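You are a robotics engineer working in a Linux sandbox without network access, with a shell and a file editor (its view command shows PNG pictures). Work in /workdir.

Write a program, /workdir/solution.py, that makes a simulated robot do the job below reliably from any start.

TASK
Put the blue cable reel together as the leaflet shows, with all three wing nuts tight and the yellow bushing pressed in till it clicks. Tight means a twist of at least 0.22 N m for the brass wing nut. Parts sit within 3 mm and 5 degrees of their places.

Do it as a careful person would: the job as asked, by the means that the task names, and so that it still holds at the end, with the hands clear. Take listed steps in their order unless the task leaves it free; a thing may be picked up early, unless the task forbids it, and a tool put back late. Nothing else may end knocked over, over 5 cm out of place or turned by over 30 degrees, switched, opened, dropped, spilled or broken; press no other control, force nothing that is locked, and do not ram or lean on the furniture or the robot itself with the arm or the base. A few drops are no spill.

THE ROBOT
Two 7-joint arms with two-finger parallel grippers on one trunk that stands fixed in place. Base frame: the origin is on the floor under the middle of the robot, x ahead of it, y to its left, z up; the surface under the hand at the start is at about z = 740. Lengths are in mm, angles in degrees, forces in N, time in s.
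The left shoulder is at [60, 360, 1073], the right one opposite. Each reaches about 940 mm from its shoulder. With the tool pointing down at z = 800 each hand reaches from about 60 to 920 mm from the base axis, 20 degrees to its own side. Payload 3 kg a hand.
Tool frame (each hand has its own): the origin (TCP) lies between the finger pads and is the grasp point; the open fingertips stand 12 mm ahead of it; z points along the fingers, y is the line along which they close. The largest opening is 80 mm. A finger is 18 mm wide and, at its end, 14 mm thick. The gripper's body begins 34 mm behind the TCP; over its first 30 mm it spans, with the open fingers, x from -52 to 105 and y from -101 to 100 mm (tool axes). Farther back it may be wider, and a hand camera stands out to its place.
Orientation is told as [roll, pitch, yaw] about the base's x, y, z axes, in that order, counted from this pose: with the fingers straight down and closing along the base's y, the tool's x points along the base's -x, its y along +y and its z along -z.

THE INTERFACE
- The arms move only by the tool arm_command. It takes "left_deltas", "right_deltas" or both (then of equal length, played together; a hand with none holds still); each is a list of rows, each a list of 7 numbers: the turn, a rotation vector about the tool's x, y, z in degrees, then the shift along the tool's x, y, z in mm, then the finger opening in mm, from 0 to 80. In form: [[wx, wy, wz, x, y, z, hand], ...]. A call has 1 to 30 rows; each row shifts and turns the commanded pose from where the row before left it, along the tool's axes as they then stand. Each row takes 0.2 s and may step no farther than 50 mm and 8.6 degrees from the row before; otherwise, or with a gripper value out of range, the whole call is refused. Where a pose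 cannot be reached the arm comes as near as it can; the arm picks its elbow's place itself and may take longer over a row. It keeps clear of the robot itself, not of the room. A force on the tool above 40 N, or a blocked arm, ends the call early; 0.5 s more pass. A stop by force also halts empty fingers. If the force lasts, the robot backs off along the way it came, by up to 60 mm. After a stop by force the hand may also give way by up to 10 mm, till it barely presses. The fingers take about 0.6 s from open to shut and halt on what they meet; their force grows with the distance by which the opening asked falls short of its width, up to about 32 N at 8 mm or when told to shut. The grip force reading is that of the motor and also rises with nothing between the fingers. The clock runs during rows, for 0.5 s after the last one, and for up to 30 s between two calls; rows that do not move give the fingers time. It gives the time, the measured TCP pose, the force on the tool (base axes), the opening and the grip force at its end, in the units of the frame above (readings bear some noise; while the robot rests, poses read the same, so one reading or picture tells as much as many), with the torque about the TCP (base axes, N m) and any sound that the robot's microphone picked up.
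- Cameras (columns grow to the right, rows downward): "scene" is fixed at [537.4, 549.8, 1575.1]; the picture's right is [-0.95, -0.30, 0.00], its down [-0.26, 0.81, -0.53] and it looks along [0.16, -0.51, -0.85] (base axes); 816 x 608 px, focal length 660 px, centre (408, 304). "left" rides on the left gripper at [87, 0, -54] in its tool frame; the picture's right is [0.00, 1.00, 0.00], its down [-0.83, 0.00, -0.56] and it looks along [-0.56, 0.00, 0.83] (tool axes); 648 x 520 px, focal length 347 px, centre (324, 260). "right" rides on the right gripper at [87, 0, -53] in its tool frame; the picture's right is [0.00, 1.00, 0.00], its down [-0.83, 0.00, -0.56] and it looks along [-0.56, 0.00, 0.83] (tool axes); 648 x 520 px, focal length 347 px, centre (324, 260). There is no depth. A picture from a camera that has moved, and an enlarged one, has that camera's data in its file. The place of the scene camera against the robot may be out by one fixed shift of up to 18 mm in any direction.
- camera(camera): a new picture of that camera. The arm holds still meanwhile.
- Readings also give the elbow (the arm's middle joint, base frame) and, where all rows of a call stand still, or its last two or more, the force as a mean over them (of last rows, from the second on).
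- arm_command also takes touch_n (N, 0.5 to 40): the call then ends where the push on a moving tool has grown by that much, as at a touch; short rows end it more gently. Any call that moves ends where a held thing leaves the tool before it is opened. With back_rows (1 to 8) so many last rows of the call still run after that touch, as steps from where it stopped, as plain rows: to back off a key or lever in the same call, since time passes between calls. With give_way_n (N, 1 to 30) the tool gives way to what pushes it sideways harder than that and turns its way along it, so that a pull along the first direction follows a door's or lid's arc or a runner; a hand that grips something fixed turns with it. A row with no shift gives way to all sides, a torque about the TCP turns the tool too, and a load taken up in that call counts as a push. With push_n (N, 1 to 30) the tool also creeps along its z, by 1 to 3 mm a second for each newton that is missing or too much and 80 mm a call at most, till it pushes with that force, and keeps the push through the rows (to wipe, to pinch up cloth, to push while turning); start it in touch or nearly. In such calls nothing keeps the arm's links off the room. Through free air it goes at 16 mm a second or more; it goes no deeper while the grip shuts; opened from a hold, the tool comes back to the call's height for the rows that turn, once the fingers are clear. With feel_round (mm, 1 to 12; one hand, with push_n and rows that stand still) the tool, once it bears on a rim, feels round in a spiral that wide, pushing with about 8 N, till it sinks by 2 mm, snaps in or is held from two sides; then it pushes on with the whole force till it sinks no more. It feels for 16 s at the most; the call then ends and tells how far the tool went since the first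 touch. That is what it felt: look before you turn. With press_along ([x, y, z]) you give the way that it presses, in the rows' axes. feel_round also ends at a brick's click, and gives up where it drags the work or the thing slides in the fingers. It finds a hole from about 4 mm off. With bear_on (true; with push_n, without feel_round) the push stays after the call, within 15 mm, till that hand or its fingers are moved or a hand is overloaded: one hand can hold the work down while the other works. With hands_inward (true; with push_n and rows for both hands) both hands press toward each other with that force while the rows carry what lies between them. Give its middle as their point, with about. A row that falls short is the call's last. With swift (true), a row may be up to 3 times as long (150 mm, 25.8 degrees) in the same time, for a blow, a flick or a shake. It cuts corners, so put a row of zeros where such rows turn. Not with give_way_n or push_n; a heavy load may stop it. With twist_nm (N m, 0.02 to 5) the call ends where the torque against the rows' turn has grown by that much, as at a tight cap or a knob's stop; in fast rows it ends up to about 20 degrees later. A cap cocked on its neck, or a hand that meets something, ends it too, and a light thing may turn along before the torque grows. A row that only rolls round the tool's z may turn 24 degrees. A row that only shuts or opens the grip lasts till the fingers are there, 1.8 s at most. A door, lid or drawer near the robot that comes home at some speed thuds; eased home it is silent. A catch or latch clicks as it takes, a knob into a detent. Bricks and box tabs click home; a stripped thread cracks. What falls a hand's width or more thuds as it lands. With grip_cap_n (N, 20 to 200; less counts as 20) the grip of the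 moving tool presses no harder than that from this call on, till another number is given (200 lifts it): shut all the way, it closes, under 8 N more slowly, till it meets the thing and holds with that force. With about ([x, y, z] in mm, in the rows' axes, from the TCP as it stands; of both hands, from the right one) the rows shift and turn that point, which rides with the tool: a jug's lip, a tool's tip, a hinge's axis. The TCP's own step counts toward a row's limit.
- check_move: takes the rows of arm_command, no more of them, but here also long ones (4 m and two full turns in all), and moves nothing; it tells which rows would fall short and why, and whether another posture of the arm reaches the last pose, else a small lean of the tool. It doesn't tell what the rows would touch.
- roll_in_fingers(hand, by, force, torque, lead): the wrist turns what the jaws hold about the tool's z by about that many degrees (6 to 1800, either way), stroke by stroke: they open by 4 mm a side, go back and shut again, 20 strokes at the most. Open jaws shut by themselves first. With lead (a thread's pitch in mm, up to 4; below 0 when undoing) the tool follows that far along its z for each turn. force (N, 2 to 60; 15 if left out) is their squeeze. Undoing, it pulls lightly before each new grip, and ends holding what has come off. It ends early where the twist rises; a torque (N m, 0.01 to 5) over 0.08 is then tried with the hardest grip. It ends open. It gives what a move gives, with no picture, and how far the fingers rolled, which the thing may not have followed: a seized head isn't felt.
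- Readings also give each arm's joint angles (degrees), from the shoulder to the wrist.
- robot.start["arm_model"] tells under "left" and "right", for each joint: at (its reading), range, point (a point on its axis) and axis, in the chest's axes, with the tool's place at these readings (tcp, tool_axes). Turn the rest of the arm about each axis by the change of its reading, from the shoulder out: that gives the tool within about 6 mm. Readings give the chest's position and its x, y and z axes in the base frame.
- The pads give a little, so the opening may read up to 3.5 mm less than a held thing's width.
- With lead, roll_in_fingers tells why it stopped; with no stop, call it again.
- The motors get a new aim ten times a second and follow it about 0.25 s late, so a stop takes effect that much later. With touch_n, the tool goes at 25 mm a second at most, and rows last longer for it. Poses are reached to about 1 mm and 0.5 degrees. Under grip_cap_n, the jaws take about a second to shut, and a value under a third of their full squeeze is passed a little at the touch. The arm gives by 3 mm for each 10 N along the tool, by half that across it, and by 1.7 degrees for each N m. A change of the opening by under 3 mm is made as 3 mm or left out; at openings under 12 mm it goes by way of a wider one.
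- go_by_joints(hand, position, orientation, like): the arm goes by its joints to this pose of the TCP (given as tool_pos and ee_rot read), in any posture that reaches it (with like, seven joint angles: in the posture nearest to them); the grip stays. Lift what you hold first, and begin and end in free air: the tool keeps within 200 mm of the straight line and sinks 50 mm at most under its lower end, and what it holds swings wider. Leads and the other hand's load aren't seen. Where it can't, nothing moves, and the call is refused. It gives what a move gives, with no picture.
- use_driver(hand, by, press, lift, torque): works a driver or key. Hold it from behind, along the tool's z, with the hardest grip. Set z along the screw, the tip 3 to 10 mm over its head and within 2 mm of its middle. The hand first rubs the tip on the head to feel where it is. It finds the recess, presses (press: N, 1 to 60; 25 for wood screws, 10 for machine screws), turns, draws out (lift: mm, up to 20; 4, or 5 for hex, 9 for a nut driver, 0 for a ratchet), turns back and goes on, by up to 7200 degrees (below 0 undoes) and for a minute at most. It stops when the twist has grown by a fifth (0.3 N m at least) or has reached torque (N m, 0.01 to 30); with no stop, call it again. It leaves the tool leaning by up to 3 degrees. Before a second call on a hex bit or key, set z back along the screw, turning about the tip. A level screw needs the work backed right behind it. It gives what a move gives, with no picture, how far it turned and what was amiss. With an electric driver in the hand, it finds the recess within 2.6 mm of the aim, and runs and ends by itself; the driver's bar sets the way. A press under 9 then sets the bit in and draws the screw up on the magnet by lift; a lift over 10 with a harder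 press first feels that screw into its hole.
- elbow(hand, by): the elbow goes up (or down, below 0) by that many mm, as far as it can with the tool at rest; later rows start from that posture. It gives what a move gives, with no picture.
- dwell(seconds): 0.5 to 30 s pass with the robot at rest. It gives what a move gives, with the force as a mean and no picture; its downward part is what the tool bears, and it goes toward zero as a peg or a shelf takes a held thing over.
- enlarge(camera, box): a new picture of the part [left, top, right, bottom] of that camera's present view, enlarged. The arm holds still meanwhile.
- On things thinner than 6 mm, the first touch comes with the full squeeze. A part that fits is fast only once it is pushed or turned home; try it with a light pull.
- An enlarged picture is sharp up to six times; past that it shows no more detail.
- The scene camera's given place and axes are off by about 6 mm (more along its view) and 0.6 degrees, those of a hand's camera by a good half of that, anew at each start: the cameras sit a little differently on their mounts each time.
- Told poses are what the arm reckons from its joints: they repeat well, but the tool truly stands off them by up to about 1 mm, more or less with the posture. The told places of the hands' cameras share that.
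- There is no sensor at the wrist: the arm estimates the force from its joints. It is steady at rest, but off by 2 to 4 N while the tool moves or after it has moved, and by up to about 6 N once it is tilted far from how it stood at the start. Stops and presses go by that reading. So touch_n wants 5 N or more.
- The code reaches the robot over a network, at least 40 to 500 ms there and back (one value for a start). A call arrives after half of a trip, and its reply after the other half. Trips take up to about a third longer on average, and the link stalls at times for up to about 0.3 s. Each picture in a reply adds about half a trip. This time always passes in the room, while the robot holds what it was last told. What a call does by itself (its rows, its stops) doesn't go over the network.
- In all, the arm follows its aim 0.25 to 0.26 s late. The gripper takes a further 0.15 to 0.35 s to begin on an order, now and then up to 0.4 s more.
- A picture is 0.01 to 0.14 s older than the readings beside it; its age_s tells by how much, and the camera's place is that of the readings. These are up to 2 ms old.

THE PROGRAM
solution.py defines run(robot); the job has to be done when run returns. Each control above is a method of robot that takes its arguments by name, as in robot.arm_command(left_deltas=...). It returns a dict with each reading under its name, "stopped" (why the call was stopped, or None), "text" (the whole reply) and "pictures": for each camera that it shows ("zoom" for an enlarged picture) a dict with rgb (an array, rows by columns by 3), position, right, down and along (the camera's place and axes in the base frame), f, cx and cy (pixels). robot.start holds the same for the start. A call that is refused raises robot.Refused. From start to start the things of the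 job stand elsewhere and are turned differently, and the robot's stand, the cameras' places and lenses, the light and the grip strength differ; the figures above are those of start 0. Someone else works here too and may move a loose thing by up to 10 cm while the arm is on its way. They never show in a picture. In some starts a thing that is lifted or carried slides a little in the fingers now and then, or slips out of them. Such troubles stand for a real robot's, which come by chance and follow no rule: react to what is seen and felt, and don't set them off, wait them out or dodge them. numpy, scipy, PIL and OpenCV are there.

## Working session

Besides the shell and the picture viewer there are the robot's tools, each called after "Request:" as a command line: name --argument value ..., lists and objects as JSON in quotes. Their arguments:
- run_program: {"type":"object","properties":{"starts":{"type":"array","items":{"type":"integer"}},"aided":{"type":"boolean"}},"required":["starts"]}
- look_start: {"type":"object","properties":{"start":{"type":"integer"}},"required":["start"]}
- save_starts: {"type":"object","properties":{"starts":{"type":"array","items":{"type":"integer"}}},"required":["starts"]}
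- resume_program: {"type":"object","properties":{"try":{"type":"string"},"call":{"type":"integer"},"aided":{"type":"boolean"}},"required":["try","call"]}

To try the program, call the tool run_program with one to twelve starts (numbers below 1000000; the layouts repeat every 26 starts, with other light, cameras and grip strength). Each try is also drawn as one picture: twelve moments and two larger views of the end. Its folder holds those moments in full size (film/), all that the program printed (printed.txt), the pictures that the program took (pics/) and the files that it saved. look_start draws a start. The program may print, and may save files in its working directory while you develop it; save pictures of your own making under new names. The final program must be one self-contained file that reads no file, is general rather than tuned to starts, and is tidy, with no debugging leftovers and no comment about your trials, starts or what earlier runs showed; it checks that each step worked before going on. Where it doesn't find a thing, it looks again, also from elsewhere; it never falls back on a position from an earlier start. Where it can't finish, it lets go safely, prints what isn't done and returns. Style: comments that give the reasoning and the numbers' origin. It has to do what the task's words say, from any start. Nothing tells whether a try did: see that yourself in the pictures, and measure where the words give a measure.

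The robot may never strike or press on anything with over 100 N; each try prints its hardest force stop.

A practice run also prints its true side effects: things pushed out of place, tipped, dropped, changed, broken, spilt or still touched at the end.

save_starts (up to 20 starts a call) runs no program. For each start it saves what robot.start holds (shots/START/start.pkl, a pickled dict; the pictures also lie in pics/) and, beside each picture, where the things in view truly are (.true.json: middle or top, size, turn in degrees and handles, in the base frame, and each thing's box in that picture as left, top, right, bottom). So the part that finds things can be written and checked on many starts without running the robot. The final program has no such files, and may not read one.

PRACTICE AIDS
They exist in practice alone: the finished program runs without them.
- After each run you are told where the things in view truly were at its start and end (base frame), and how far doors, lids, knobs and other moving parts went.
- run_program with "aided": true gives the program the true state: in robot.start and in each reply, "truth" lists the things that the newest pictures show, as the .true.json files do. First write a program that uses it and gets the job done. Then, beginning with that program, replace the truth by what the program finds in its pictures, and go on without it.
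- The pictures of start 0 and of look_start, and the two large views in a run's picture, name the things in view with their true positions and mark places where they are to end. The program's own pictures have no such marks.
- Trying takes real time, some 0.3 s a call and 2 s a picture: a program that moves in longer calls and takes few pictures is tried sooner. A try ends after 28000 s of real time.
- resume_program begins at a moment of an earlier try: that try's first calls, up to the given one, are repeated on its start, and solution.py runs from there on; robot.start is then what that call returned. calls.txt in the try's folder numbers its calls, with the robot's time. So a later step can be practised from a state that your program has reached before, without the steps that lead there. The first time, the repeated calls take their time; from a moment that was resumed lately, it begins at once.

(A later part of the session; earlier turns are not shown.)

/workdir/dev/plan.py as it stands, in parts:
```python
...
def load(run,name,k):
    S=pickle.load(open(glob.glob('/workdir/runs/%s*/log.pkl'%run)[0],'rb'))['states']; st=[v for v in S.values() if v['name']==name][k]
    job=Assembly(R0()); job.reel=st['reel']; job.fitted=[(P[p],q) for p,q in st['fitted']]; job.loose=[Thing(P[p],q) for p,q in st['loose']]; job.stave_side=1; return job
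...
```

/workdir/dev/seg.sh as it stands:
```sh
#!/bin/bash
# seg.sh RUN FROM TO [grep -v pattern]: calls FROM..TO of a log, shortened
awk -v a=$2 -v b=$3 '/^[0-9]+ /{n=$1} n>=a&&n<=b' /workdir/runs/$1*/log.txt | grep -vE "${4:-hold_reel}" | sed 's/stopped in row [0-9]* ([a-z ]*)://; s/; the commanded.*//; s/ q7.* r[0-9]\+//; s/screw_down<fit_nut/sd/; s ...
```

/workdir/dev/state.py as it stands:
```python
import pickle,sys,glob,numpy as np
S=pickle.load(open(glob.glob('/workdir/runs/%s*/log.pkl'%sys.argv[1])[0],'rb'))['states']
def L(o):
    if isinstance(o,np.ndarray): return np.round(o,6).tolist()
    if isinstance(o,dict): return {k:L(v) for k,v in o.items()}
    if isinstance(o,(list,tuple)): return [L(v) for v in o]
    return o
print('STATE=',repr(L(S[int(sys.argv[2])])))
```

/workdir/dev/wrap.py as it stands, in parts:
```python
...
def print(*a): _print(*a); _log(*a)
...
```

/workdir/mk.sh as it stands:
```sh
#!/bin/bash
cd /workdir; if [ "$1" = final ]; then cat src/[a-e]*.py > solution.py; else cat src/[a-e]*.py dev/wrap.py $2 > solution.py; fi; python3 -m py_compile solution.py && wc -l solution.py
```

Request:
run_program --starts '[32,38,26,33,35,37]' --aided true

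```text
start 32: the program ran to its end; ended at 460 s after 216 calls; force stops 0; side effects: none; picture: runs/052_start32/film.png
truly, at the start (base frame, mm): lower reel flange middle [752.0, 43.0, 801.0], turned -90.0 degrees; barrel stave middle [724.0, 334.0, 795.0], turned -82.0 degrees; barrel stave middle [786.0, 344.0, 795.0], turned -82.0 degrees; barrel stave middle [848.0, 353.0, 795.0], turned -82.0 degrees; barrel stave middle [739.0, 232.0, 795.0], turned -82.0 degrees; barrel stave middle [801.0, 241.0, 795.0], turned -82.0 degrees; barrel stave middle [864.0, 250.0, 795.0], turned -82.0 degrees; axle tube middle [581.0, 97.0, 785.0], turned -104.0 degrees; upper reel flange middle [803.0, -218.0, 755.0], turned -91.0 degrees; axle bushing middle [617.0, -121.0, 751.0], turned -118.0 degrees; brass wing nut middle [660.0, 294.0, 749.0], turned -96.0 degrees; brass wing nut middle [626.0, 392.0, 749.0], turned -68.0 degrees; brass wing nut middle [587.0, -227.0, 749.0], turned -60.0 degrees; stave comb middle [795.0, 293.0, 752.0], turned -82.0 degrees
truly, at the end (base frame, mm): lower reel flange middle [679.0, 54.0, 801.0], turned -93.0 degrees; barrel stave middle [644.0, -3.0, 795.0], turned 149.0 degrees; barrel stave middle [612.0, 56.0, 795.0], turned 89.0 degrees; barrel stave middle [648.0, 113.0, 795.0], turned 29.0 degrees; barrel stave middle [715.0, 111.0, 795.0], turned -31.0 degrees; barrel stave middle [747.0, 51.0, 795.0], turned -91.0 degrees; barrel stave middle [711.0, -6.0, 795.0], turned -151.0 degrees; axle tube middle [680.0, 54.0, 802.0], turned -107.0 degrees; upper reel flange middle [878.0, -228.0, 755.0], turned -91.0 degrees; axle bushing middle [617.0, -121.0, 751.0], turned -118.0 degrees; brass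 wing nut middle [660.0, 294.0, 749.0], turned -96.0 degrees; brass wing nut middle [626.0, 392.0, 749.0], turned -68.0 degrees; brass wing nut middle [587.0, -227.0, 749.0], turned -60.0 degrees; stave comb middle [795.0, 293.0, 752.0], turned -82.0 degrees
astray 201 fit_upper_flange the upper flange goes astray
517, in take
    self.stand_free(thing)
    ~~~~~~~~~~~~~~~^^^^^^^
  File "solution.py", line 1466, in stand_free
    self.drag_free(thing)
    ~~~~~~~~~~~~~~^^^^^^^
  File "solution.py", line 1473, in drag_free
    top = np.append(middle[:2], points[norm(points[:, :2] - middle[:2], axis=1) < 15, 2].max())
                                ~~~~~~~~~~~~~~~~~~~~~~~~~~~~~~~~~~~~~~~~~~~~~~~~~~~~~~~~~~~~^^
    return umr_maximum(a, axis, None, out, keepdims, initial, where)
ValueError: zero-size array to reduction operation maximum which has no identity

start 38: the program ran to its end; ended at 872 s after 404 calls; force stops 0; side effects: none; picture: runs/052_start38/film.png
truly, at the start (base frame, mm): lower reel flange middle [730.0, 21.0, 801.0], turned -103.0 degrees; barrel stave middle [686.0, 389.0, 795.0], turned -91.0 degrees; barrel stave middle [749.0, 388.0, 795.0], turned -91.0 degrees; barrel stave middle [812.0, 387.0, 795.0], turned -91.0 degrees; barrel stave middle [684.0, 285.0, 795.0], turned -91.0 degrees; barrel stave middle [747.0, 284.0, 795.0], turned -91.0 degrees; barrel stave middle [810.0, 283.0, 795.0], turned -91.0 degrees; axle tube middle [596.0, 228.0, 785.0], turned -102.0 degrees; upper reel flange middle [762.0, -345.0, 755.0], turned -91.0 degrees; axle bushing middle [707.0, -168.0, 751.0], turned -87.0 degrees; brass wing nut middle [668.0, 198.0, 749.0], turned -98.0 degrees; brass wing nut middle [568.0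, 309.0, 749.0], turned -99.0 degrees; brass wing nut middle [573.0, -266.0, 749.0], turned -74.0 degrees
truly, at the end (base frame, mm): lower reel flange middle [717.0, 0.0, 801.0], turned -93.0 degrees; barrel stave middle [681.0, -57.0, 795.0], turned 148.0 degrees; barrel stave middle [785.0, -3.0, 795.0], turned -92.0 degrees; barrel stave middle [748.0, -60.0, 795.0], turned -152.0 degrees; axle tube middle [717.0, -1.0, 802.0], turned -105.0 degrees; upper reel flange middle [718.0, -1.0, 851.0], turned -94.0 degrees; axle bushing middle [707.0, -168.0, 751.0], turned -87.0 degrees; brass wing nut middle [765.0, 24.0, 860.0], turned 13.0 degrees; brass wing nut middle [568.0, 309.0, 749.0], turned -99.0 degrees; brass wing nut middle [714.0, -54.0, 860.0], turned -145.0 degrees; stave comb middle [750.0, 336.0, 752.0], turned -91.0 degrees
DROP 183 carry<bring [690.2 388.6 864.4]
astray 183 fit_stave the stave goes astray
Stopped: row 1 steps farther than a row can; nothing moved. Not fitted: wing nut, wing nut, bushing.

start 26: the program ran to its end; ended at 678 s after 368 calls; force stops 0; side effects: none; picture: runs/052_start26/film.png
truly, at the start (base frame, mm): lower reel flange middle [765.0, 8.0, 801.0], turned -101.0 degrees; barrel stave middle [699.0, 344.0, 795.0], turned -73.0 degrees; barrel stave middle [759.0, 362.0, 795.0], turned -73.0 degrees; barrel stave middle [819.0, 380.0, 795.0], turned -73.0 degrees; barrel stave middle [729.0, 244.0, 795.0], turned -73.0 degrees; barrel stave middle [789.0, 262.0, 795.0], turned -73.0 degrees; barrel stave middle [849.0, 281.0, 795.0], turned -73.0 degrees; axle tube middle [620.0, 215.0, 785.0], turned -95.0 degrees; upper reel flange middle [829.0, -283.0, 755.0], turned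 -84.0 degrees; axle bushing middle [652.0, -250.0, 751.0], turned -75.0 degrees; brass wing nut middle [578.0, 243.0, 749.0], turned -91.0 degrees; brass wing nut middle [566.0, 371.0, 749.0], turned -105.0 degrees; brass wing nut middle [647.0, -346.0, 749.0], turned -108.0 degrees
truly, at the end (base frame, mm): lower reel flange middle [703.0, -1.0, 801.0], turned -93.0 degrees; barrel stave middle [667.0, -57.0, 795.0], turned 148.0 degrees; barrel stave middle [734.0, -60.0, 795.0], turned -152.0 degrees; upper reel flange middle [703.0, 0.0, 851.0], turned -93.0 degrees; axle bushing middle [652.0, -250.0, 751.0], turned -75.0 degrees; brass wing nut middle [751.0, 23.0, 860.0], turned 8.0 degrees; brass wing nut middle [566.0, 371.0, 749.0], turned -105.0 degrees; brass wing nut middle [700.0, -55.0, 860.0], turned -138.0 degrees; stave comb middle [775.0, 312.0, 752.0], turned -73.0 degrees
DROP 19 draw_reel_near<assemble [702.1  33.7 840.1]
Stopped: row 1 steps farther than a row can; nothing moved. Not fitted: wing nut, wing nut, bushing.

start 33: the program ran to its end; ended at 851 s after 405 calls; force stops 0; side effects: none; picture: runs/052_start33/film.png
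truly, at the start (base frame, mm): lower reel flange middle [747.0, 7.0, 801.0], turned -86.0 degrees; barrel stave middle [734.0, 346.0, 795.0], turned -60.0 degrees; barrel stave middle [789.0, 377.0, 795.0], turned -60.0 degrees; barrel stave middle [844.0, 409.0, 795.0], turned -60.0 degrees; barrel stave middle [786.0, 256.0, 795.0], turned -60.0 degrees; barrel stave middle [841.0, 287.0, 795.0], turned -60.0 degrees; barrel stave middle [895.0, 318.0, 795.0], turned -60.0 degrees; axle tube middle [631.0, 178.0, 785.0], turned -69.0 degrees; upper reel flange middle [790.0, -327.0, 755.0], turned -88.0 degrees; axle bushing middle [617.0, -209.0, 751.0], turned -93.0 degrees; brass wing nut middle [580.0, 312.0, 749.0], turned -87.0 degrees; brass wing nut middle [586.0, 241.0, 749.0], turned -75.0 degrees; brass wing nut middle [585.0, -271.0, 749.0], turned -87.0 degrees
truly, at the end (base frame, mm): lower reel flange middle [712.0, -2.0, 801.0], turned -94.0 degrees; barrel stave middle [742.0, -62.0, 795.0], turned -153.0 degrees; barrel stave middle [674.0, -57.0, 795.0], turned 147.0 degrees; axle tube middle [712.0, -1.0, 802.0], turned -104.0 degrees; upper reel flange middle [712.0, -2.0, 851.0], turned -94.0 degrees; axle bushing middle [617.0, -209.0, 751.0], turned -93.0 degrees; brass wing nut middle [667.0, 29.0, 860.0], turned 12.0 degrees; brass wing nut middle [760.0, 22.0, 860.0], turned -146.0 degrees; brass wing nut middle [708.0, -55.0, 860.0], turned -145.0 degrees; stave comb middle [820.0, 335.0, 752.0], turned -59.0 degrees
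Stopped: row 1 steps farther than a row can; nothing moved. Not fitted: wing nut, bushing.

start 35: the program ran to its end; ended at 835 s after 405 calls; force stops 0; side effects: none; picture: runs/052_start35/film.png
truly, at the start (base frame, mm): lower reel flange middle [739.0, 19.0, 801.0], turned -79.0 degrees; barrel stave middle [754.0, 396.0, 795.0], turned -110.0 degrees; barrel stave middle [813.0, 374.0, 795.0], turned -110.0 degrees; barrel stave middle [872.0, 353.0, 795.0], turned -110.0 degrees; barrel stave middle [718.0, 298.0, 795.0], turned -110.0 degrees; barrel stave middle [777.0, 277.0, 795.0], turned -110.0 degrees; barrel stave middle [836.0, 255.0, 795.0], turned -110.0 degrees; axle tube middle [632.0, 200.0, 785.0], turned -104.0 degrees; upper reel flange middle [801.0, -316.0, 755.0], turned -70.0 degrees; axle bushing middle [587.0, -186.0, 751.0], turned -93.0 degrees; brass wing nut middle [570.0, 207.0, 749.0], turned -81.0 degrees; brass wing nut middle [566.0, 357.0, 749.0], turned -113.0 degrees; brass wing nut middle [607.0, -275.0, 749.0], turned -119.0 degrees; stave comb middle [796.0, 325.0, 752.0], turned -110.0 degrees
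truly, at the end (base frame, mm): lower reel flange middle [704.0, 6.0, 801.0], turned -94.0 degrees; barrel stave middle [667.0, -50.0, 795.0], turned 147.0 degrees; barrel stave middle [734.0, -55.0, 795.0], turned -153.0 degrees; axle tube middle [704.0, 5.0, 802.0], turned -138.0 degrees; upper reel flange middle [705.0, 6.0, 851.0], turned -94.0 degrees; axle bushing middle [587.0, -186.0, 751.0], turned -93.0 degrees; brass wing nut middle [752.0, 29.0, 860.0], turned 13.0 degrees; brass wing nut middle [566.0, 357.0, 749.0], turned -113.0 degrees; brass wing nut middle [700.0, -48.0, 860.0], turned -129.0 degrees; stave comb middle [796.0, 325.0, 752.0], turned -110.0 degrees
DROP 72 bring<insert [744.7  97.8 858.2]
astray 72 fit_stave the stave goes astray
DROP 227 carry<bring [ 773.8 -238.7  789.5]
astray 227 fit_upper_flange the upper flange goes astray
Stopped: row 1 steps farther than a row can; nothing moved. Not fitted: wing nut, wing nut, bushing.

start 37: the program ran to its end; ended at 519 s after 276 calls; force stops 0; side effects: none; picture: runs/052_start37/film.png
truly, at the start (base frame, mm): lower reel flange middle [751.0, 31.0, 801.0], turned -90.0 degrees; barrel stave middle [725.0, 339.0, 795.0], turned -76.0 degrees; barrel stave middle [786.0, 354.0, 795.0], turned -76.0 degrees; barrel stave middle [848.0, 369.0, 795.0], turned -76.0 degrees; barrel stave middle [751.0, 238.0, 795.0], turned -76.0 degrees; barrel stave middle [812.0, 253.0, 795.0], turned -76.0 degrees; barrel stave middle [873.0, 268.0, 795.0], turned -76.0 degrees; axle tube middle [628.0, 188.0, 785.0], turned -68.0 degrees; upper reel flange middle [806.0, -347.0, 755.0], turned -107.0 degrees; axle bushing middle [576.0, -205.0, 751.0], turned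 -89.0 degrees; brass wing nut middle [581.0, 245.0, 749.0], turned -122.0 degrees; brass wing nut middle [612.0, 386.0, 749.0], turned -89.0 degrees; brass wing nut middle [622.0, -289.0, 749.0], turned -83.0 degrees
truly, at the end (base frame, mm): lower reel flange middle [704.0, 10.0, 801.0], turned -92.0 degrees; barrel stave middle [669.0, -47.0, 795.0], turned 149.0 degrees; barrel stave middle [637.0, 13.0, 795.0], turned 89.0 degrees; barrel stave middle [673.0, 70.0, 795.0], turned 29.0 degrees; barrel stave middle [740.0, 67.0, 795.0], turned -31.0 degrees; barrel stave middle [772.0, 7.0, 795.0], turned -92.0 degrees; barrel stave middle [736.0, -49.0, 795.0], turned -151.0 degrees; axle tube middle [705.0, 10.0, 802.0], turned -101.0 degrees; upper reel flange middle [705.0, 10.0, 851.0], turned -93.0 degrees; axle bushing middle [576.0, -205.0, 751.0], turned -89.0 degrees; brass wing nut middle [581.0, 245.0, 749.0], turned -122.0 degrees; brass wing nut middle [612.0, 386.0, 749.0], turned -89.0 degrees; brass wing nut middle [702.0, -44.0, 860.0], turned 6.0 degrees; stave comb middle [800.0, 304.0, 752.0], turned -76.0 degrees
Stopped: row 1 steps farther than a row can; nothing moved. Not fitted: wing nut, wing nut, wing nut, bushing.
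```

```bash
cd /workdir; N=12 dev/sum.sh 052; tail -n 14 runs/052_start37/log.txt | cut -c1-220
```

```text
#### /workdir/runs/052_start26/log.txt
Stopped: row 1 steps farther than a row can; nothing moved. Not fitted: wing nut, wing nut, bushing.
l:ube:0:0 l:ave:0:0 l:ave:0:0 l:ave:30:0 l:ave:0:0 l:ave:0:0 l:ave:0:0 r:nge:0:0 r:nut:0:0 l:nut:0:0 
62:calibrate_cameras 82:tube 110:stave 132:stave 154:stave 176:stave 198:stave 220:stave 243:upper_flange 307:nut 
twists 291:0.11/w15.8/y-24 302:0.52/w13.9/y10 356:0.09/w15.1/y155
min shares {'is_seated<check_reel stave': 0.76, 'see_reel<bring lower flange': 0.79, 'see_reel<bring upper flange': 0.69} lowers 11
#### /workdir/runs/052_start32/log.txt
!! ASTRAY fit_upper_flange the upper flange goes astray [ 797.9 -219.1  740. ] y29.1 t0.0 line ['fit_upper_flange', 'take', 'grip']
    FOUND upper flange [ 877.6 -227.5  740. ] y29.3 t0.0 z2 1.00 xup 0.00 ERR [-0.4  0.5  0.5] y0.3 truetilt 0
ValueError: zero-size array to reduction operation maximum which has no identity
l:ube:0:0 l:ave:0:0 l:ave:0:0 l:ave:78:8 l:ave:0:0 l:ave:0:0 l:ave:0:0 r:nge:0:0 
41:calibrate_cameras 61:tube 83:stave 105:stave 127:stave 149:stave 171:stave 193:stave 201:astray 212:recover 
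twists
min shares {'is_seated<check_reel stave': 0.77, 'see_reel<bring lower flange': 0.61, 'see_reel<bring upper flange': 9} lowers 7
#### /workdir/runs/052_start33/log.txt
Stopped: row 1 steps farther than a row can; nothing moved. Not fitted: wing nut, bushing.
l:ube:0:0 l:ave:0:0 l:ave:0:0 l:ave:0:0 l:ave:198:10 l:ave:0:0 l:ave:0:0 r:nge:0:0 r:nut:0:0 l:nut:0:0 l:nut:0:0 
40:calibrate_cameras 60:tube 82:stave 104:stave 126:stave 148:stave 170:stave 192:stave 215:upper_flange 279:nut 344:nut 
twists 274:0.67/w13.5/y3 328:0.17/w16.5/y155 339:0.44/w13.5/y-176
min shares {'is_seated<check_reel stave': 0.77, 'see_reel<bring lower flange': 0.74, 'see_reel<bring upper flange': 0.64} lowers 11
#### /workdir/runs/052_start35/log.txt
!! ASTRAY fit_stave the stave goes astray [744.   97.7 765.9] y74.0 t0.2 line ['fit_stave', 'insert', 'bring', 'move']
    FOUND stave [750.3  92.5 748. ] y73.3 t0.0 z2 1.00 xup 0.00 ERR [-0.8 -0.2  0.5] y-0.7 truetilt 0
!! ASTRAY fit_upper_flange the upper flange goes astray [ 773.7 -238.9  760.3] y50.2 t0.0 line ['fit_upper_flange', 'insert', 'bring', 'carry', 'go', 'move']
    FOUND upper flange [ 791.9 -287.6  740. ] y49.9 t0.0 z2 1.00 xup 0.00 ERR [-0.1  0.4  0.5] y-0.1 truetilt 0
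Stopped: row 1 steps farther than a row can; nothing moved. Not fitted: wing nut, wing nut, bushing.
l:ube:0:0 l:ave:0:0 l:ave:0:0 l:ave:0:0 l:ave:0:0 l:ave:78:8 l:ave:0:0 l:ave:0:0 r:nge:0:0 r:nge:0:0 r:nut:0:0 l:nut:0:0 
41:calibrate_cameras 61:tube 72:astray 83:recover 104:stave 126:stave 148:stave 170:stave 192:stave 214:stave 227:astray 238:recover 260:upper_flange 344:nut 
twists 308:0.12/w15.5/y-24 319:0.52/w14.1/y66 324:0.19/w12.9/y65 329:0.62/w14.1/y21 334:0.75/w14.1/y20 339:0.68/w16.3/y14
min shares {'is_seated<check_reel stave': 0.74, 'see_reel<bring lower flange': 0.74, 'see_reel<bring upper flange': 0.71} lowers 10
#### /workdir/runs/052_start37/log.txt
Stopped: row 1 steps farther than a row can; nothing moved. Not fitted: wing nut, wing nut, wing nut, bushing.
l:ube:0:0 l:ave:0:0 l:ave:0:0 l:ave:78:8 l:ave:0:0 l:ave:0:0 l:ave:0:0 r:nge:0:0 r:nut:0:0 
40:calibrate_cameras 60:tube 82:stave 104:stave 126:stave 148:stave 170:stave 192:stave 216:upper_flange 
twists
min shares {'is_seated<check_reel stave': 0.81, 'see_reel<bring lower flange': 0.71, 'see_reel<bring upper flange': 0.95} lowers 9
#### /workdir/runs/052_start38/log.txt
!! ASTRAY fit_stave the stave goes astray [690.  388.7 772.2] y-1.0 t0.2 line ['fit_stave', 'insert', 'bring', 'carry', 'go', 'move']
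    FOUND stave [687.5 393.1 748.5] y1.9 t14.9 z2 0.97 xup -0.26 ERR [-0.   0.  -0.6] y-0.1 truetilt 15
Stopped: row 1 steps farther than a row can; nothing moved. Not fitted: wing nut, wing nut, bushing.
l:ube:0:0 l:ave:0:0 l:ave:0:0 l:ave:0:0 l:ave:0:0 l:ave:0:0 l:ave:0:0 l:ave:0:15 r:nge:0:0 r:nut:0:0 l:nut:0:0 
59:calibrate_cameras 79:tube 101:stave 123:stave 151:stave 173:stave 183:astray 211:recover 234:stave 256:stave 279:upper_flange 343:nut 
twists 338:0.63/w14.3/y3
min shares {'is_seated<check_reel stave': 0.74, 'see_reel<bring lower flange': 0.69, 'see_reel<bring upper flange': 0.75} lowers 11
262 r screw_down<fit_nut [702.3 -44.  869.9] y44.8 l0.2 f [-0.1 -0.6 -1.2] m0.19 w 18.3 g 0.5 q7 0 t496 r711 
263 r screw_down<fit_nut [701.9 -44.1 869.9] y-24.9 l0.0 f [ 1.8 -1.1 -1.7] m-0.09 w 18.0 g 0.1 q7 63 t498 r717 
264 r screw_down<fit_nut [701.9 -44.1 869.9] y-24.9 l0.0 f [ 1.7 -1.2 -1.5] m-0.10 w 23.9 g 0.1 q7 63 t500 r718 
   TRUE [('lange', [704.0, 11.0, 851.0], -93.0, 0), ('g nut', [581.0, 245.0, 749.0], -122.0, 0), ('g nut', [612.0, 386.0, 749.0], -89.0, 0), ('g nut', [702.0, -44.0, 860.0], 7.0, 0)]
267 l hold_reel<screw_down [704.8 166.9 974.7] y-89.9 l38.1 f [-0.7  0.8  0.5] m-0.19 w 0.0 g 21.5 q7 -110 t504 r720 
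268 l hold_reel<screw_down [704.7 106.7 876.6] y-89.7 l38.1 f [-0.2  0.  -1.3] m-0.19 w 0.0 g 21.3 q7 -114 t505 r721 
269 l hold_reel<screw_down [703.2 107.2 867.1] y-89.7 l38.1 f [ 1.  -0.1  0.5] m-0.08 w 0.0 g 22.2 q7 -115 t507 r724 stopped in row 5 (left hand): touch; the commanded pose now lies on the row's line, as far along as the
270 l hold_reel<screw_down [704.  106.7 866.5] y-89.9 l38.3 f [-4.2  0.9 15.3] m-0.14 w 0.0 g 22.4 q7 -115 t509 r732 
Stopped: row 1 steps farther than a row can; nothing moved. Not fitted: wing nut, wing nut, wing nut, bushing.
271 r free_hands<withdraw [701.5 -43.3 930. ] y-24.9 l0.0 f [ 2.   0.7 -1.2] m-0.01 w 23.9 g 0.1 q7 62 t510 r739 
272 l free_hands<withdraw [703.8 106.  923.1] y-90.0 l37.7 f [ 0.3 -0.8 -0.1] m-0.13 w 0.0 g 22.0 q7 -110 t511 r743 
273 l park<withdraw [703.7 105.9 955.1] y-89.8 l37.8 f [ 1.7 -0.9 -0.9] m-0.22 w 0.0 g 22.3 q7 -107 t512 r743 
274 l park<withdraw [ 480.8  400.6 1000.9] y-0.2 l0.2 f [-0.4 -0.8  1.5] m-0.19 w 0.0 g 21.6 q7 0 t516 r745 
275 r park<withdraw [ 479.7 -399.9 1000. ] y0.0 l0.2 f [ 1.6  0.4 -0.5] m0.05 w 23.9 g 0.1 q7 -12 t519 r747 
```

```bash
cd /workdir && FORCE=1 W=260 dev/seg.sh 052_start26 14 28; echo; FORCE=1 W=200 dev/seg.sh 052_start35 305 343; grep -n "^19 " runs/052_start26/calls.txt | cut -c1-600
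```

```text
14 l draw_reel_near<assemble [734.2 45. 890. ] y-41.0 l0.1 f [-0.9 0.7 0.5] m0.08 w 35.6 g 0.1 
 fit locate<see_reel lower flange [15] 0.93 [773.8 3.8 734.4] y19.3 t0.6 ERR [ 8.1 -4. -5.6] y0.3 truetilt 0 
16 l draw_reel_near<assemble [732.7 39. 890.4] y-40.5 l0.1 f [-2.8 0.5 -0.5] m0.03 w 35.6 g 0.0 
17 l draw_reel_near<assemble [733. 39.1 840. ] y-40.5 l0.1 f [-2.1 -0.3 0.1] m0.08 w 35.6 g 0.1 
18 l draw_reel_near<assemble [732.9 38.9 840.1] y-40.5 l0.0 f [-2.2 -0.4 0.3] m-0.07 w 5.3 g 35.4 
19 l draw_reel_near<assemble [702.1 33.7 840.1] y-40.6 l0.1 f [-1.2 -0.1 -1. ] m-0.24 w 0.0 g 27.7 the held thing left the tool
20 l draw_reel_near<assemble [702.1 33.7 840.1] y-40.6 l0.1 f [-1.5 -0.1 -1.4] m-0.21 w 30.0 g 0.0 
21 l look_at_reel<draw_reel_near [702.5 34.1 930.2] y-40.5 l0.1 f [-1.5 1.2 -0.8] m-0.24 w 30.0 g 0.0 
22 l look_at_reel<draw_reel_near [702.7 -2.3 975.2] y0.1 l0.0 f [-1.4 0.4 -0.6] m-0.12 w 30.0 g 0.1 
 fit locate<see_reel lower flange [23] 0.93 [748.6 14.7 734.4] y23.0 t0.5 ERR [ 9.1 1.5 -5.6] y-0.0 truetilt 0 
24 l draw_reel_near<assemble [741.8 -39.1 929.8] y-97.4 l0.1 f [-2.4 0.3 -0.2] m0.01 w 36.0 g 0.0 
25 l draw_reel_near<assemble [741.5 -38.7 888.7] y-97.2 l0.2 f [-1.2 1. -0.2] m-0.20 w 36.0 g 0.1 
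 fit locate<see_reel lower flange [26] 0.31 [742.8 8.7 739.7] y27.1 t0.1 ERR [ 3.9 -4.3 -0.3] y4.1 truetilt 0 
 fit locate<see_reel lower flange [26] 0.61 [740.9 4.5 733.6] y37.0 t0.5 ERR [ 1.6 -8. -6.4] y14.0 truetilt 0 
27 l draw_reel_near<assemble [747.5 -49.5 890.1] y-82.9 l0.1 f [-1.6 0.6 -0.5] m-0.10 w 36.0 g 0.0 
28 l draw_reel_near<assemble [747.4 -49. 840.2] y-83.1 l0.0 f [-1. 0.1 0. ] m0.03 w 36.0 g 0.1 

305 r sd [702. -48.5 869.7] y114.9 l0.1 f [ 1.1 0.4 -0.8] m-0.10 w 18.1 g 0.1 
306 r sd [701.6 -48.1 869.9] y44.9 l0.1 f [1.4 0.1 0.5] m-0.03 w 18.1 g 0.9 
307 r sd [701.7 -48.2 869.5] y-24.6 l0.2 f [ 1.6 0.3 -2.4] m0.03 w 15.5 g 6.0 
308 r sd [701.7 -48.2 869.5] y-24.7 l0.2 f [ 0.5 -0.2 0.2] m-0.09 w 24.4 g 0.0 
 TRUE [ ([570.0, 207.0, 749.0], -81.0, 0), ([566.0, 357.0, 749.0], -113.0, 0), ([702.0, -49.0, 860.0], 9.0, 0)]
315 r wind_back<screw_down [701.1 -48. 868.1] y168.5 l0.3 f [0.6 1.1 1.2] m0.01 w 24.4 g 0.1 
316 r sd [702.3 -48.1 868.4] y168.4 l0.3 f [0.8 0.9 0.3] m0.01 w 24.4 g 0.0 
317 r sd [702.2 -48.6 868.5] y168.0 l0.1 f [1.5 0.1 1.4] m0.05 w 12.9 g 34.7 
318 r sd [701.2 -48.4 868.2] y66.0 l0.2 f [ 1. 3.1 -0.4] m0.52 w 14.1 g 33.7 the torque grew by the amount asked
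319 r sd [701. -48.4 868.5] y65.0 l0.2 f [ 0.9 0.7 -0.3] m0.00 w 23.7 g 0.1 
 TRUE [ ([570.0, 207.0, 749.0], -81.0, 0), ([566.0, 357.0, 749.0], -113.0, 0), ([701.0, -49.0, 860.0], -82.0, 0)]
321 r sd [702.3 -48.8 868. ] y70.8 l0.2 f [0.5 1.2 0.1] m-0.24 w 23.7 g 0.0 
322 r sd [701.8 -48.7 867.9] y70.9 l0.2 f [0.2 2.5 0.8] m-0.13 w 12.9 g 34.1 
323 r sd [701.1 -48.2 868.1] y65.0 l0.3 f [2.9 2.1 0.1] m0.18 w 12.9 g 34.3 the torque grew by the amount asked
324 r sd [701.4 -48.3 867.9] y64.5 l0.2 f [0.5 0.6 0.4] m-0.01 w 24.1 g 0.0 
 TRUE [ ([570.0, 207.0, 749.0], -81.0, 0), ([566.0, 357.0, 749.0], -113.0, 0), ([701.0, -49.0, 860.0], -88.0, 0)]
326 r sd [702.9 -48.6 867.9] y70.7 l0.2 f [0.4 0. 0. ] m-0.06 w 24.1 g 0.1 
327 r sd [702.5 -48.1 868.4] y70.7 l0.1 f [-0.1 2.1 0.3] m0.02 w 12.9 g 33.7 
328 r sd [701.1 -48.2 867.9] y21.5 l0.2 f [-3.4 -0.2 1.7] m0.57 w 14.1 g 33.7 the torque grew by the amount asked
329 r sd [702.1 -48.1 868.4] y20.5 l0.2 f [ 1.4 0.8 -0.2] m-0.05 w 23.7 g 0.0 
 TRUE [ ([570.0, 207.0, 749.0], -81.0, 0), ([566.0, 357.0, 749.0], -113.0, 0), ([701.0, -49.0, 860.0], -127.0, 0)]
331 r sd [703.3 -48.3 867.9] y26.4 l0.1 f [0. 0. 0.5] m-0.10 w 23.7 g 0.0 
332 r sd [702.6 -47.7 868.5] y26.7 l0.3 f [0. 2.1 0.1] m0.04 w 13.3 g 34.0 
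333 r sd [701. -48.1 868.6] y20.9 l0.2 f [-0.9 -0.3 1.1] m0.70 w 14.1 g 33.4 the torque grew by the amount asked
334 r sd [701.5 -47.9 868.6] y19.3 l0.2 f [ 1.8 0.5 -0.1] m-0.05 w 24.1 g 0.0 
 TRUE [ ([570.0, 207.0, 749.0], -81.0, 0), ([566.0, 357.0, 749.0], -113.0, 0), ([701.0, -49.0, 860.0], -127.0, 0)]
336 r sd [702.4 -47.9 867.9] y25.5 l0.2 f [ 1.4 0.7 -0.3] m-0.04 w 24.1 g 0.0 
337 r sd [702.5 -48. 868.2] y26.1 l0.4 f [-0.8 2. -0.9] m0.46 w 13.3 g 34.0 
338 r sd [700.5 -46.7 868.5] y14.0 l0.1 f [ 0.7 0.3 -0.3] m0.77 w 16.3 g 33.9 the torque grew by the amount asked
339 r sd [701.3 -46.8 868.2] y12.5 l0.1 f [ 0.6 0.8 -0.1] m0.09 w 24.1 g 0.1 
 TRUE [ ([570.0, 207.0, 749.0], -81.0, 0), ([566.0, 357.0, 749.0], -113.0, 0), ([700.0, -49.0, 860.0], -129.0, 0)]
341 r sd [701.3 -46.9 868.2] y12.5 l0.1 f [ 0.6 0.8 -0.1] m0.12 w 24.1 g 0.0 
 TRUE [ ([570.0, 207.0, 749.0], -81.0, 0), ([566.0, 357.0, 749.0], -113.0, 0), ([700.0, -49.0, 860.0], -129.0, 0)]
343 r sd [702. -47.2 929.3] y12.5 l0.1 f [ 0.6 0.4 -0.9] m-0.24 w 24.1 g 0.0 
19:19 60.3 s arm_command
```

```bash
cd /workdir && cat dev/res.sh; cat dev/plan.py | head -60; grep -h "lower<" runs/052_*/log.txt | grep -c touch; for s in 26 33 35 38; do grep "lower<" runs/052_start$s/log.txt | grep touch | awk '{print $1,$4,$5,$6}' | tr '\n' ';'; echo; done
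```

```text
#!/bin/bash
# res.sh RUN CALL [extra python]: builds a solution that goes on from a saved state
cd /workdir; (python3 dev/state.py $1 $2; echo "$3"; cat <<'E2'
def experiment(robot):
    job=_resume(robot,STATE)
    if STATE['name'].startswith('astray'): job.busy=job.loose[int(STATE['name'].split()[1])]; job.recover()
    globals()['Assembly']=lambda r: job
    _run(robot)
E2
) > /tmp/x.py; ./mk.sh dev /tmp/x.py
# offline test of the recovery planner: ideal execution, check_move always fine
exec(open('/workdir/dev/mock.py').read().split("class V:")[0])
P={p.name:p for p in(LowerFlange,UpperFlange,Tube,Stave,Nut,Bushing,Comb)}
class R0:
    def __init__(s):
        s.T={'left':hand_pose((480,400,1000),0),'right':hand_pose((480,-400,1000),0)}; s.w={'left':80,'right':80}; s.start=Mock.reply(s); s.start['pictures']={k:dict(position=[0,0,0]) for k in s.T}
        for k in s.T: s.start[k+'_ft_torque']=[0,0,0]
def load(run,name,k):
    S=pickle.load(open(glob.glob('/workdir/runs/%s*/log.pkl'%run)[0],'rb'))['states']; st=[v for v in S.values() if v['name']==name][k]
    job=Assembly(R0()); job.reel=st['reel']; job.fitted=[(P[p],q) for p,q in st['fitted']]; job.loose=[Thing(P[p],q) for p,q in st['loose']]; job.stave_side=1; return job
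Arm.reaches=lambda s,*g:True
Arm.travel=Arm.rise=Arm.park=lambda s,*a,**k:None
Arm.move=lambda s,*a,**k:{}
rng=np.random.default_rng(int(sys.argv[3]) if len(sys.argv)>3 else 0); story=[]
def rest(T,part):
    return nudge(z=TABLE-apply(T,skin(part)[0])[:,2].min())@T
def grip(s,arm,thing,hold): arm.thing=thing; arm.hold=hold; story.append('g%d/%d'%(hold.width,tilt(thing.pose@hold.pose)))
def set_down(s,arm,pose):
    t=arm.thing; arm.thing=None
    if t.part is Stave and pose[2,0]<-.9: pose=pose@nudge(rz=rng.choice([-7,7]))
    t.pose=settled(t.part,rest(pose,t.part)); story.append('>%s(%d,%d)'%('up' if t.pose[2,2]>.9 else 'lie',*t.pose[:2,3]))
Assembly.grip=grip; Assembly.set_down=set_down; Assembly.find_again=lambda s,t:None
_d=Assembly.drag_free
def drag(s,t): _d(s,t); story.append('drag(%d,%d)'%tuple(apply(t.pose,UP*t.part.height/2)[:2]))
Assembly.drag_free=drag
part=P[sys.argv[1]]
for i in range(int(sys.argv[2])):
    run=rng.choice(['044_start8','044_start9','044_start11','044_start12','043_start6','043_start10','042_start4','042_start5','041_start0','041_start3'])
    job=load(run,'fit_stave',rng.integers(0,5)) if part is Stave else load(run,'calibrate_cameras',0)
    t=job.things(part)[0]; rel=Relief(job.obstacles(t),2)
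    while 1:
        kind=rng.choice(['back','back','front']) if part is Stave else 'lie'
        c=job.reel[:3,3]+rng.uniform(130,300)*unit(rng.uniform(20,150))
        T=rest(nudge(*c[:2],0)@nudge(rz=rng.uniform(0,360))@nudge(ry=90 if kind=='back' else -90)@nudge(z=-47,rz=rng.choice([-7,7]) if kind=='back' else 0),part)
        if c[0]>570 and rel.lift(apply(T,cloud(part)))<.5: break
    t.pose=T; story.clear(); t0=time.time()
    try: job.take(1,t,[job.next_slot()[0]] if part is Stave else SEATS[Tube]); r='ok'
    except Stuck as e: r='STUCK'
    print(r,run[4:],kind,c[:2],'h%d'%heading(T[:3,2]),*story,'%.0fs'%(time.time()-t0),flush=True)
59
77 [713.6 -2.4 840.4];97 [761.1 50.6 846.1];103 [760.2 51.8 840.1];125 [747.2 59.3 839.9];147 [733.2 65.8 839.2];169 [743.8 61.9 839.8];191 [742.9 60. 840.;213 [742.3 62. 839.5];238 [703.3 0.6 865.;261 [701.5 -54.9 872.9];326 [751.9 23.2 873.1];
55 [720.2 1.6 840.1];75 [749.6 65.6 839.9];97 [754.8 60.1 839.6];119 [752. 62.5 840.3];141 [743.7 64.1 839.9];163 [749.3 60.1 839.5];185 [748.5 59.3 840.2];210 [712.8 -1.1 865.1];233 [709. -55.5 873.;298 [760.3 22. 872.7];363 [667.1 28.6 872.8];
56 [719.7 9.2 839.6];97 [738.5 79. 840.1];119 [749.3 66. 839.3];141 [748.6 66.9 839.2];163 [757.5 58.4 840.;185 [742.5 66. 839.5];207 [745.9 63.6 840.9];255 [704.2 6.2 865.4];278 [701.6 -48.6 872.8];363 [752.4 29.7 872.9];
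74 [715.1 1.6 840.4];94 [765.2 52.7 840.2];116 [754.7 60.2 840.2];138 [756.6 57.4 846.4];144 [755.6 58.6 840.2];166 [753.4 58.6 840.;227 [754.8 59.6 840.3];249 [753.7 58.7 840.3];274 [717.2 1.1 865.3];297 [714.3 -53.5 872.8];362 [765.6 24. 871.8];
```

```bash
cd /workdir && python3 - <<'P'
import pickle,glob,numpy as np
for f in sorted(glob.glob('runs/0[4-5]*/log.pkl')):
    try: S=pickle.load(open(f,'rb'))
    except Exception as e: continue
    last={}
    for v in S['views']:
        for t in v['truth']:
            if t['name'] in('upper reel flange','lower reel flange','axle bushing','axle tube','stave comb'):
                c=np.array(t['centre'])
                if t['name'] in last:
                    n0,c0=last[t['name']]
                    if np.linalg.norm((c-c0)[:2])>35 and abs(c[2]-c0[2])<2 and 'draw' not in v['who']: print(f[5:-8],t['name'],n0,c0,'->',v['n'],c,v['who'])
                last[t['name']]=(v['n'],c)
P
FORCE=1 W=200 dev/seg.sh 052_start32 193 203
```

```text
044_start12 axle bushing 569 [ 707. -168.  751.] -> 581 [ 636. -256.  751.] look_round<find_again
045_start31 lower reel flange 138 [709.  -1. 801.] -> 148 [670. -27. 801.] look_at_reel<check_reel
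045_start31 axle tube 138 [709.  -1. 802.] -> 148 [670. -28. 802.] look_at_reel<check_reel
045_start38 axle bushing 446 [ 707. -168.  751.] -> 458 [ 620. -256.  751.] look_round<find_again
050_start32 lower reel flange 56 [672.  59. 801.] -> 65 [717.  26. 801.] experiment<run
050_start32 axle tube 56 [672.  59. 802.] -> 65 [716.  26. 802.] experiment<run
050_start32 upper reel flange 56 [673.  59. 851.] -> 65 [717.  25. 851.] experiment<run
050_start32 lower reel flange 65 [717.  26. 801.] -> 74 [699. -37. 801.] experiment<run
050_start32 axle tube 65 [716.  26. 802.] -> 74 [699. -37. 802.] experiment<run
050_start32 upper reel flange 65 [717.  25. 851.] -> 74 [698. -37. 851.] experiment<run
050_start32 lower reel flange 74 [699. -37. 801.] -> 83 [648. -43. 801.] experiment<run
050_start32 axle tube 74 [699. -37. 802.] -> 83 [648. -43. 802.] experiment<run
050_start32 upper reel flange 74 [698. -37. 851.] -> 83 [647. -42. 851.] experiment<run
050_start32 axle bushing 74 [ 602. -132.  751.] -> 83 [ 571. -156.  751.] experiment<run
052_start32 upper reel flange 196 [ 803. -218.  755.] -> 201 [ 878. -228.  755.] grip<take
194 l park<arm_on [ 480.1 399.8 1000.9] y-0.1 l0.0 f [-1.2 -0.1 1.2] m-0.13 w 19.5 g 0.0 
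195 r look_at_reel<fit_upper_flange [638.4 56.5 974.3] y-0.0 l0.2 f [ 1.6 -1.4 -0.6] m-0.12 w 80.0 g 0.1 
 fit locate<see_reel lower flange [196] 0.94 [678.8 55.5 739.8] y27.4 t0.0 ERR [-0.2 1.5 -0.2] y0.4 truetilt 0 
 HOLD right upper flange cost 0 w45 lean 0 -> 0 [678.8 55.5 836. ] y27.4 t0.0
199 r grip<take [ 798.1 -220.3 930.4] y58.8 l0.2 f [ 1.7 -0.5 -1.5] m-0.27 w 69.9 g 0.0 
200 r grip<take [ 797.6 -219.1 801.8] y59.3 l0.1 f [ 1.5 -0.3 0.3] m-0.11 w 69.9 g 0.1 
 fit locate<grip upper flange [201] 0.03 [ 798.4 -218.8 740. ] y29.0 t0.0 ERR [-79.6 9.2 0.5] y-0.0 truetilt 0 
 fit locate<grip upper flange [201] 0.11 [ 787.4 -231.2 740. ] y35.5 t0.0 ERR [-90.6 -3.2 0.5] y6.5 truetilt 0 
!! ASTRAY fit_upper_flange the upper flange goes astray [ 797.9 -219.1 740. ] y29.1 t0.0 line ['fit_upper_flange', 'take', 'grip']
== STATE 201 astray 0
202 r free_hands<recover [ 798.2 -219.5 930. ] y59.3 l0.1 f [ 1.8 -0.9 -1. ] m0.00 w 69.9 g 0.1 
203 r look_round<find_again [ 755.9 -183.5 971.1] y-40.1 l0.2 f [ 0.6 -1.5 -0.4] m-0.07 w 80.0 g 0.1 
```

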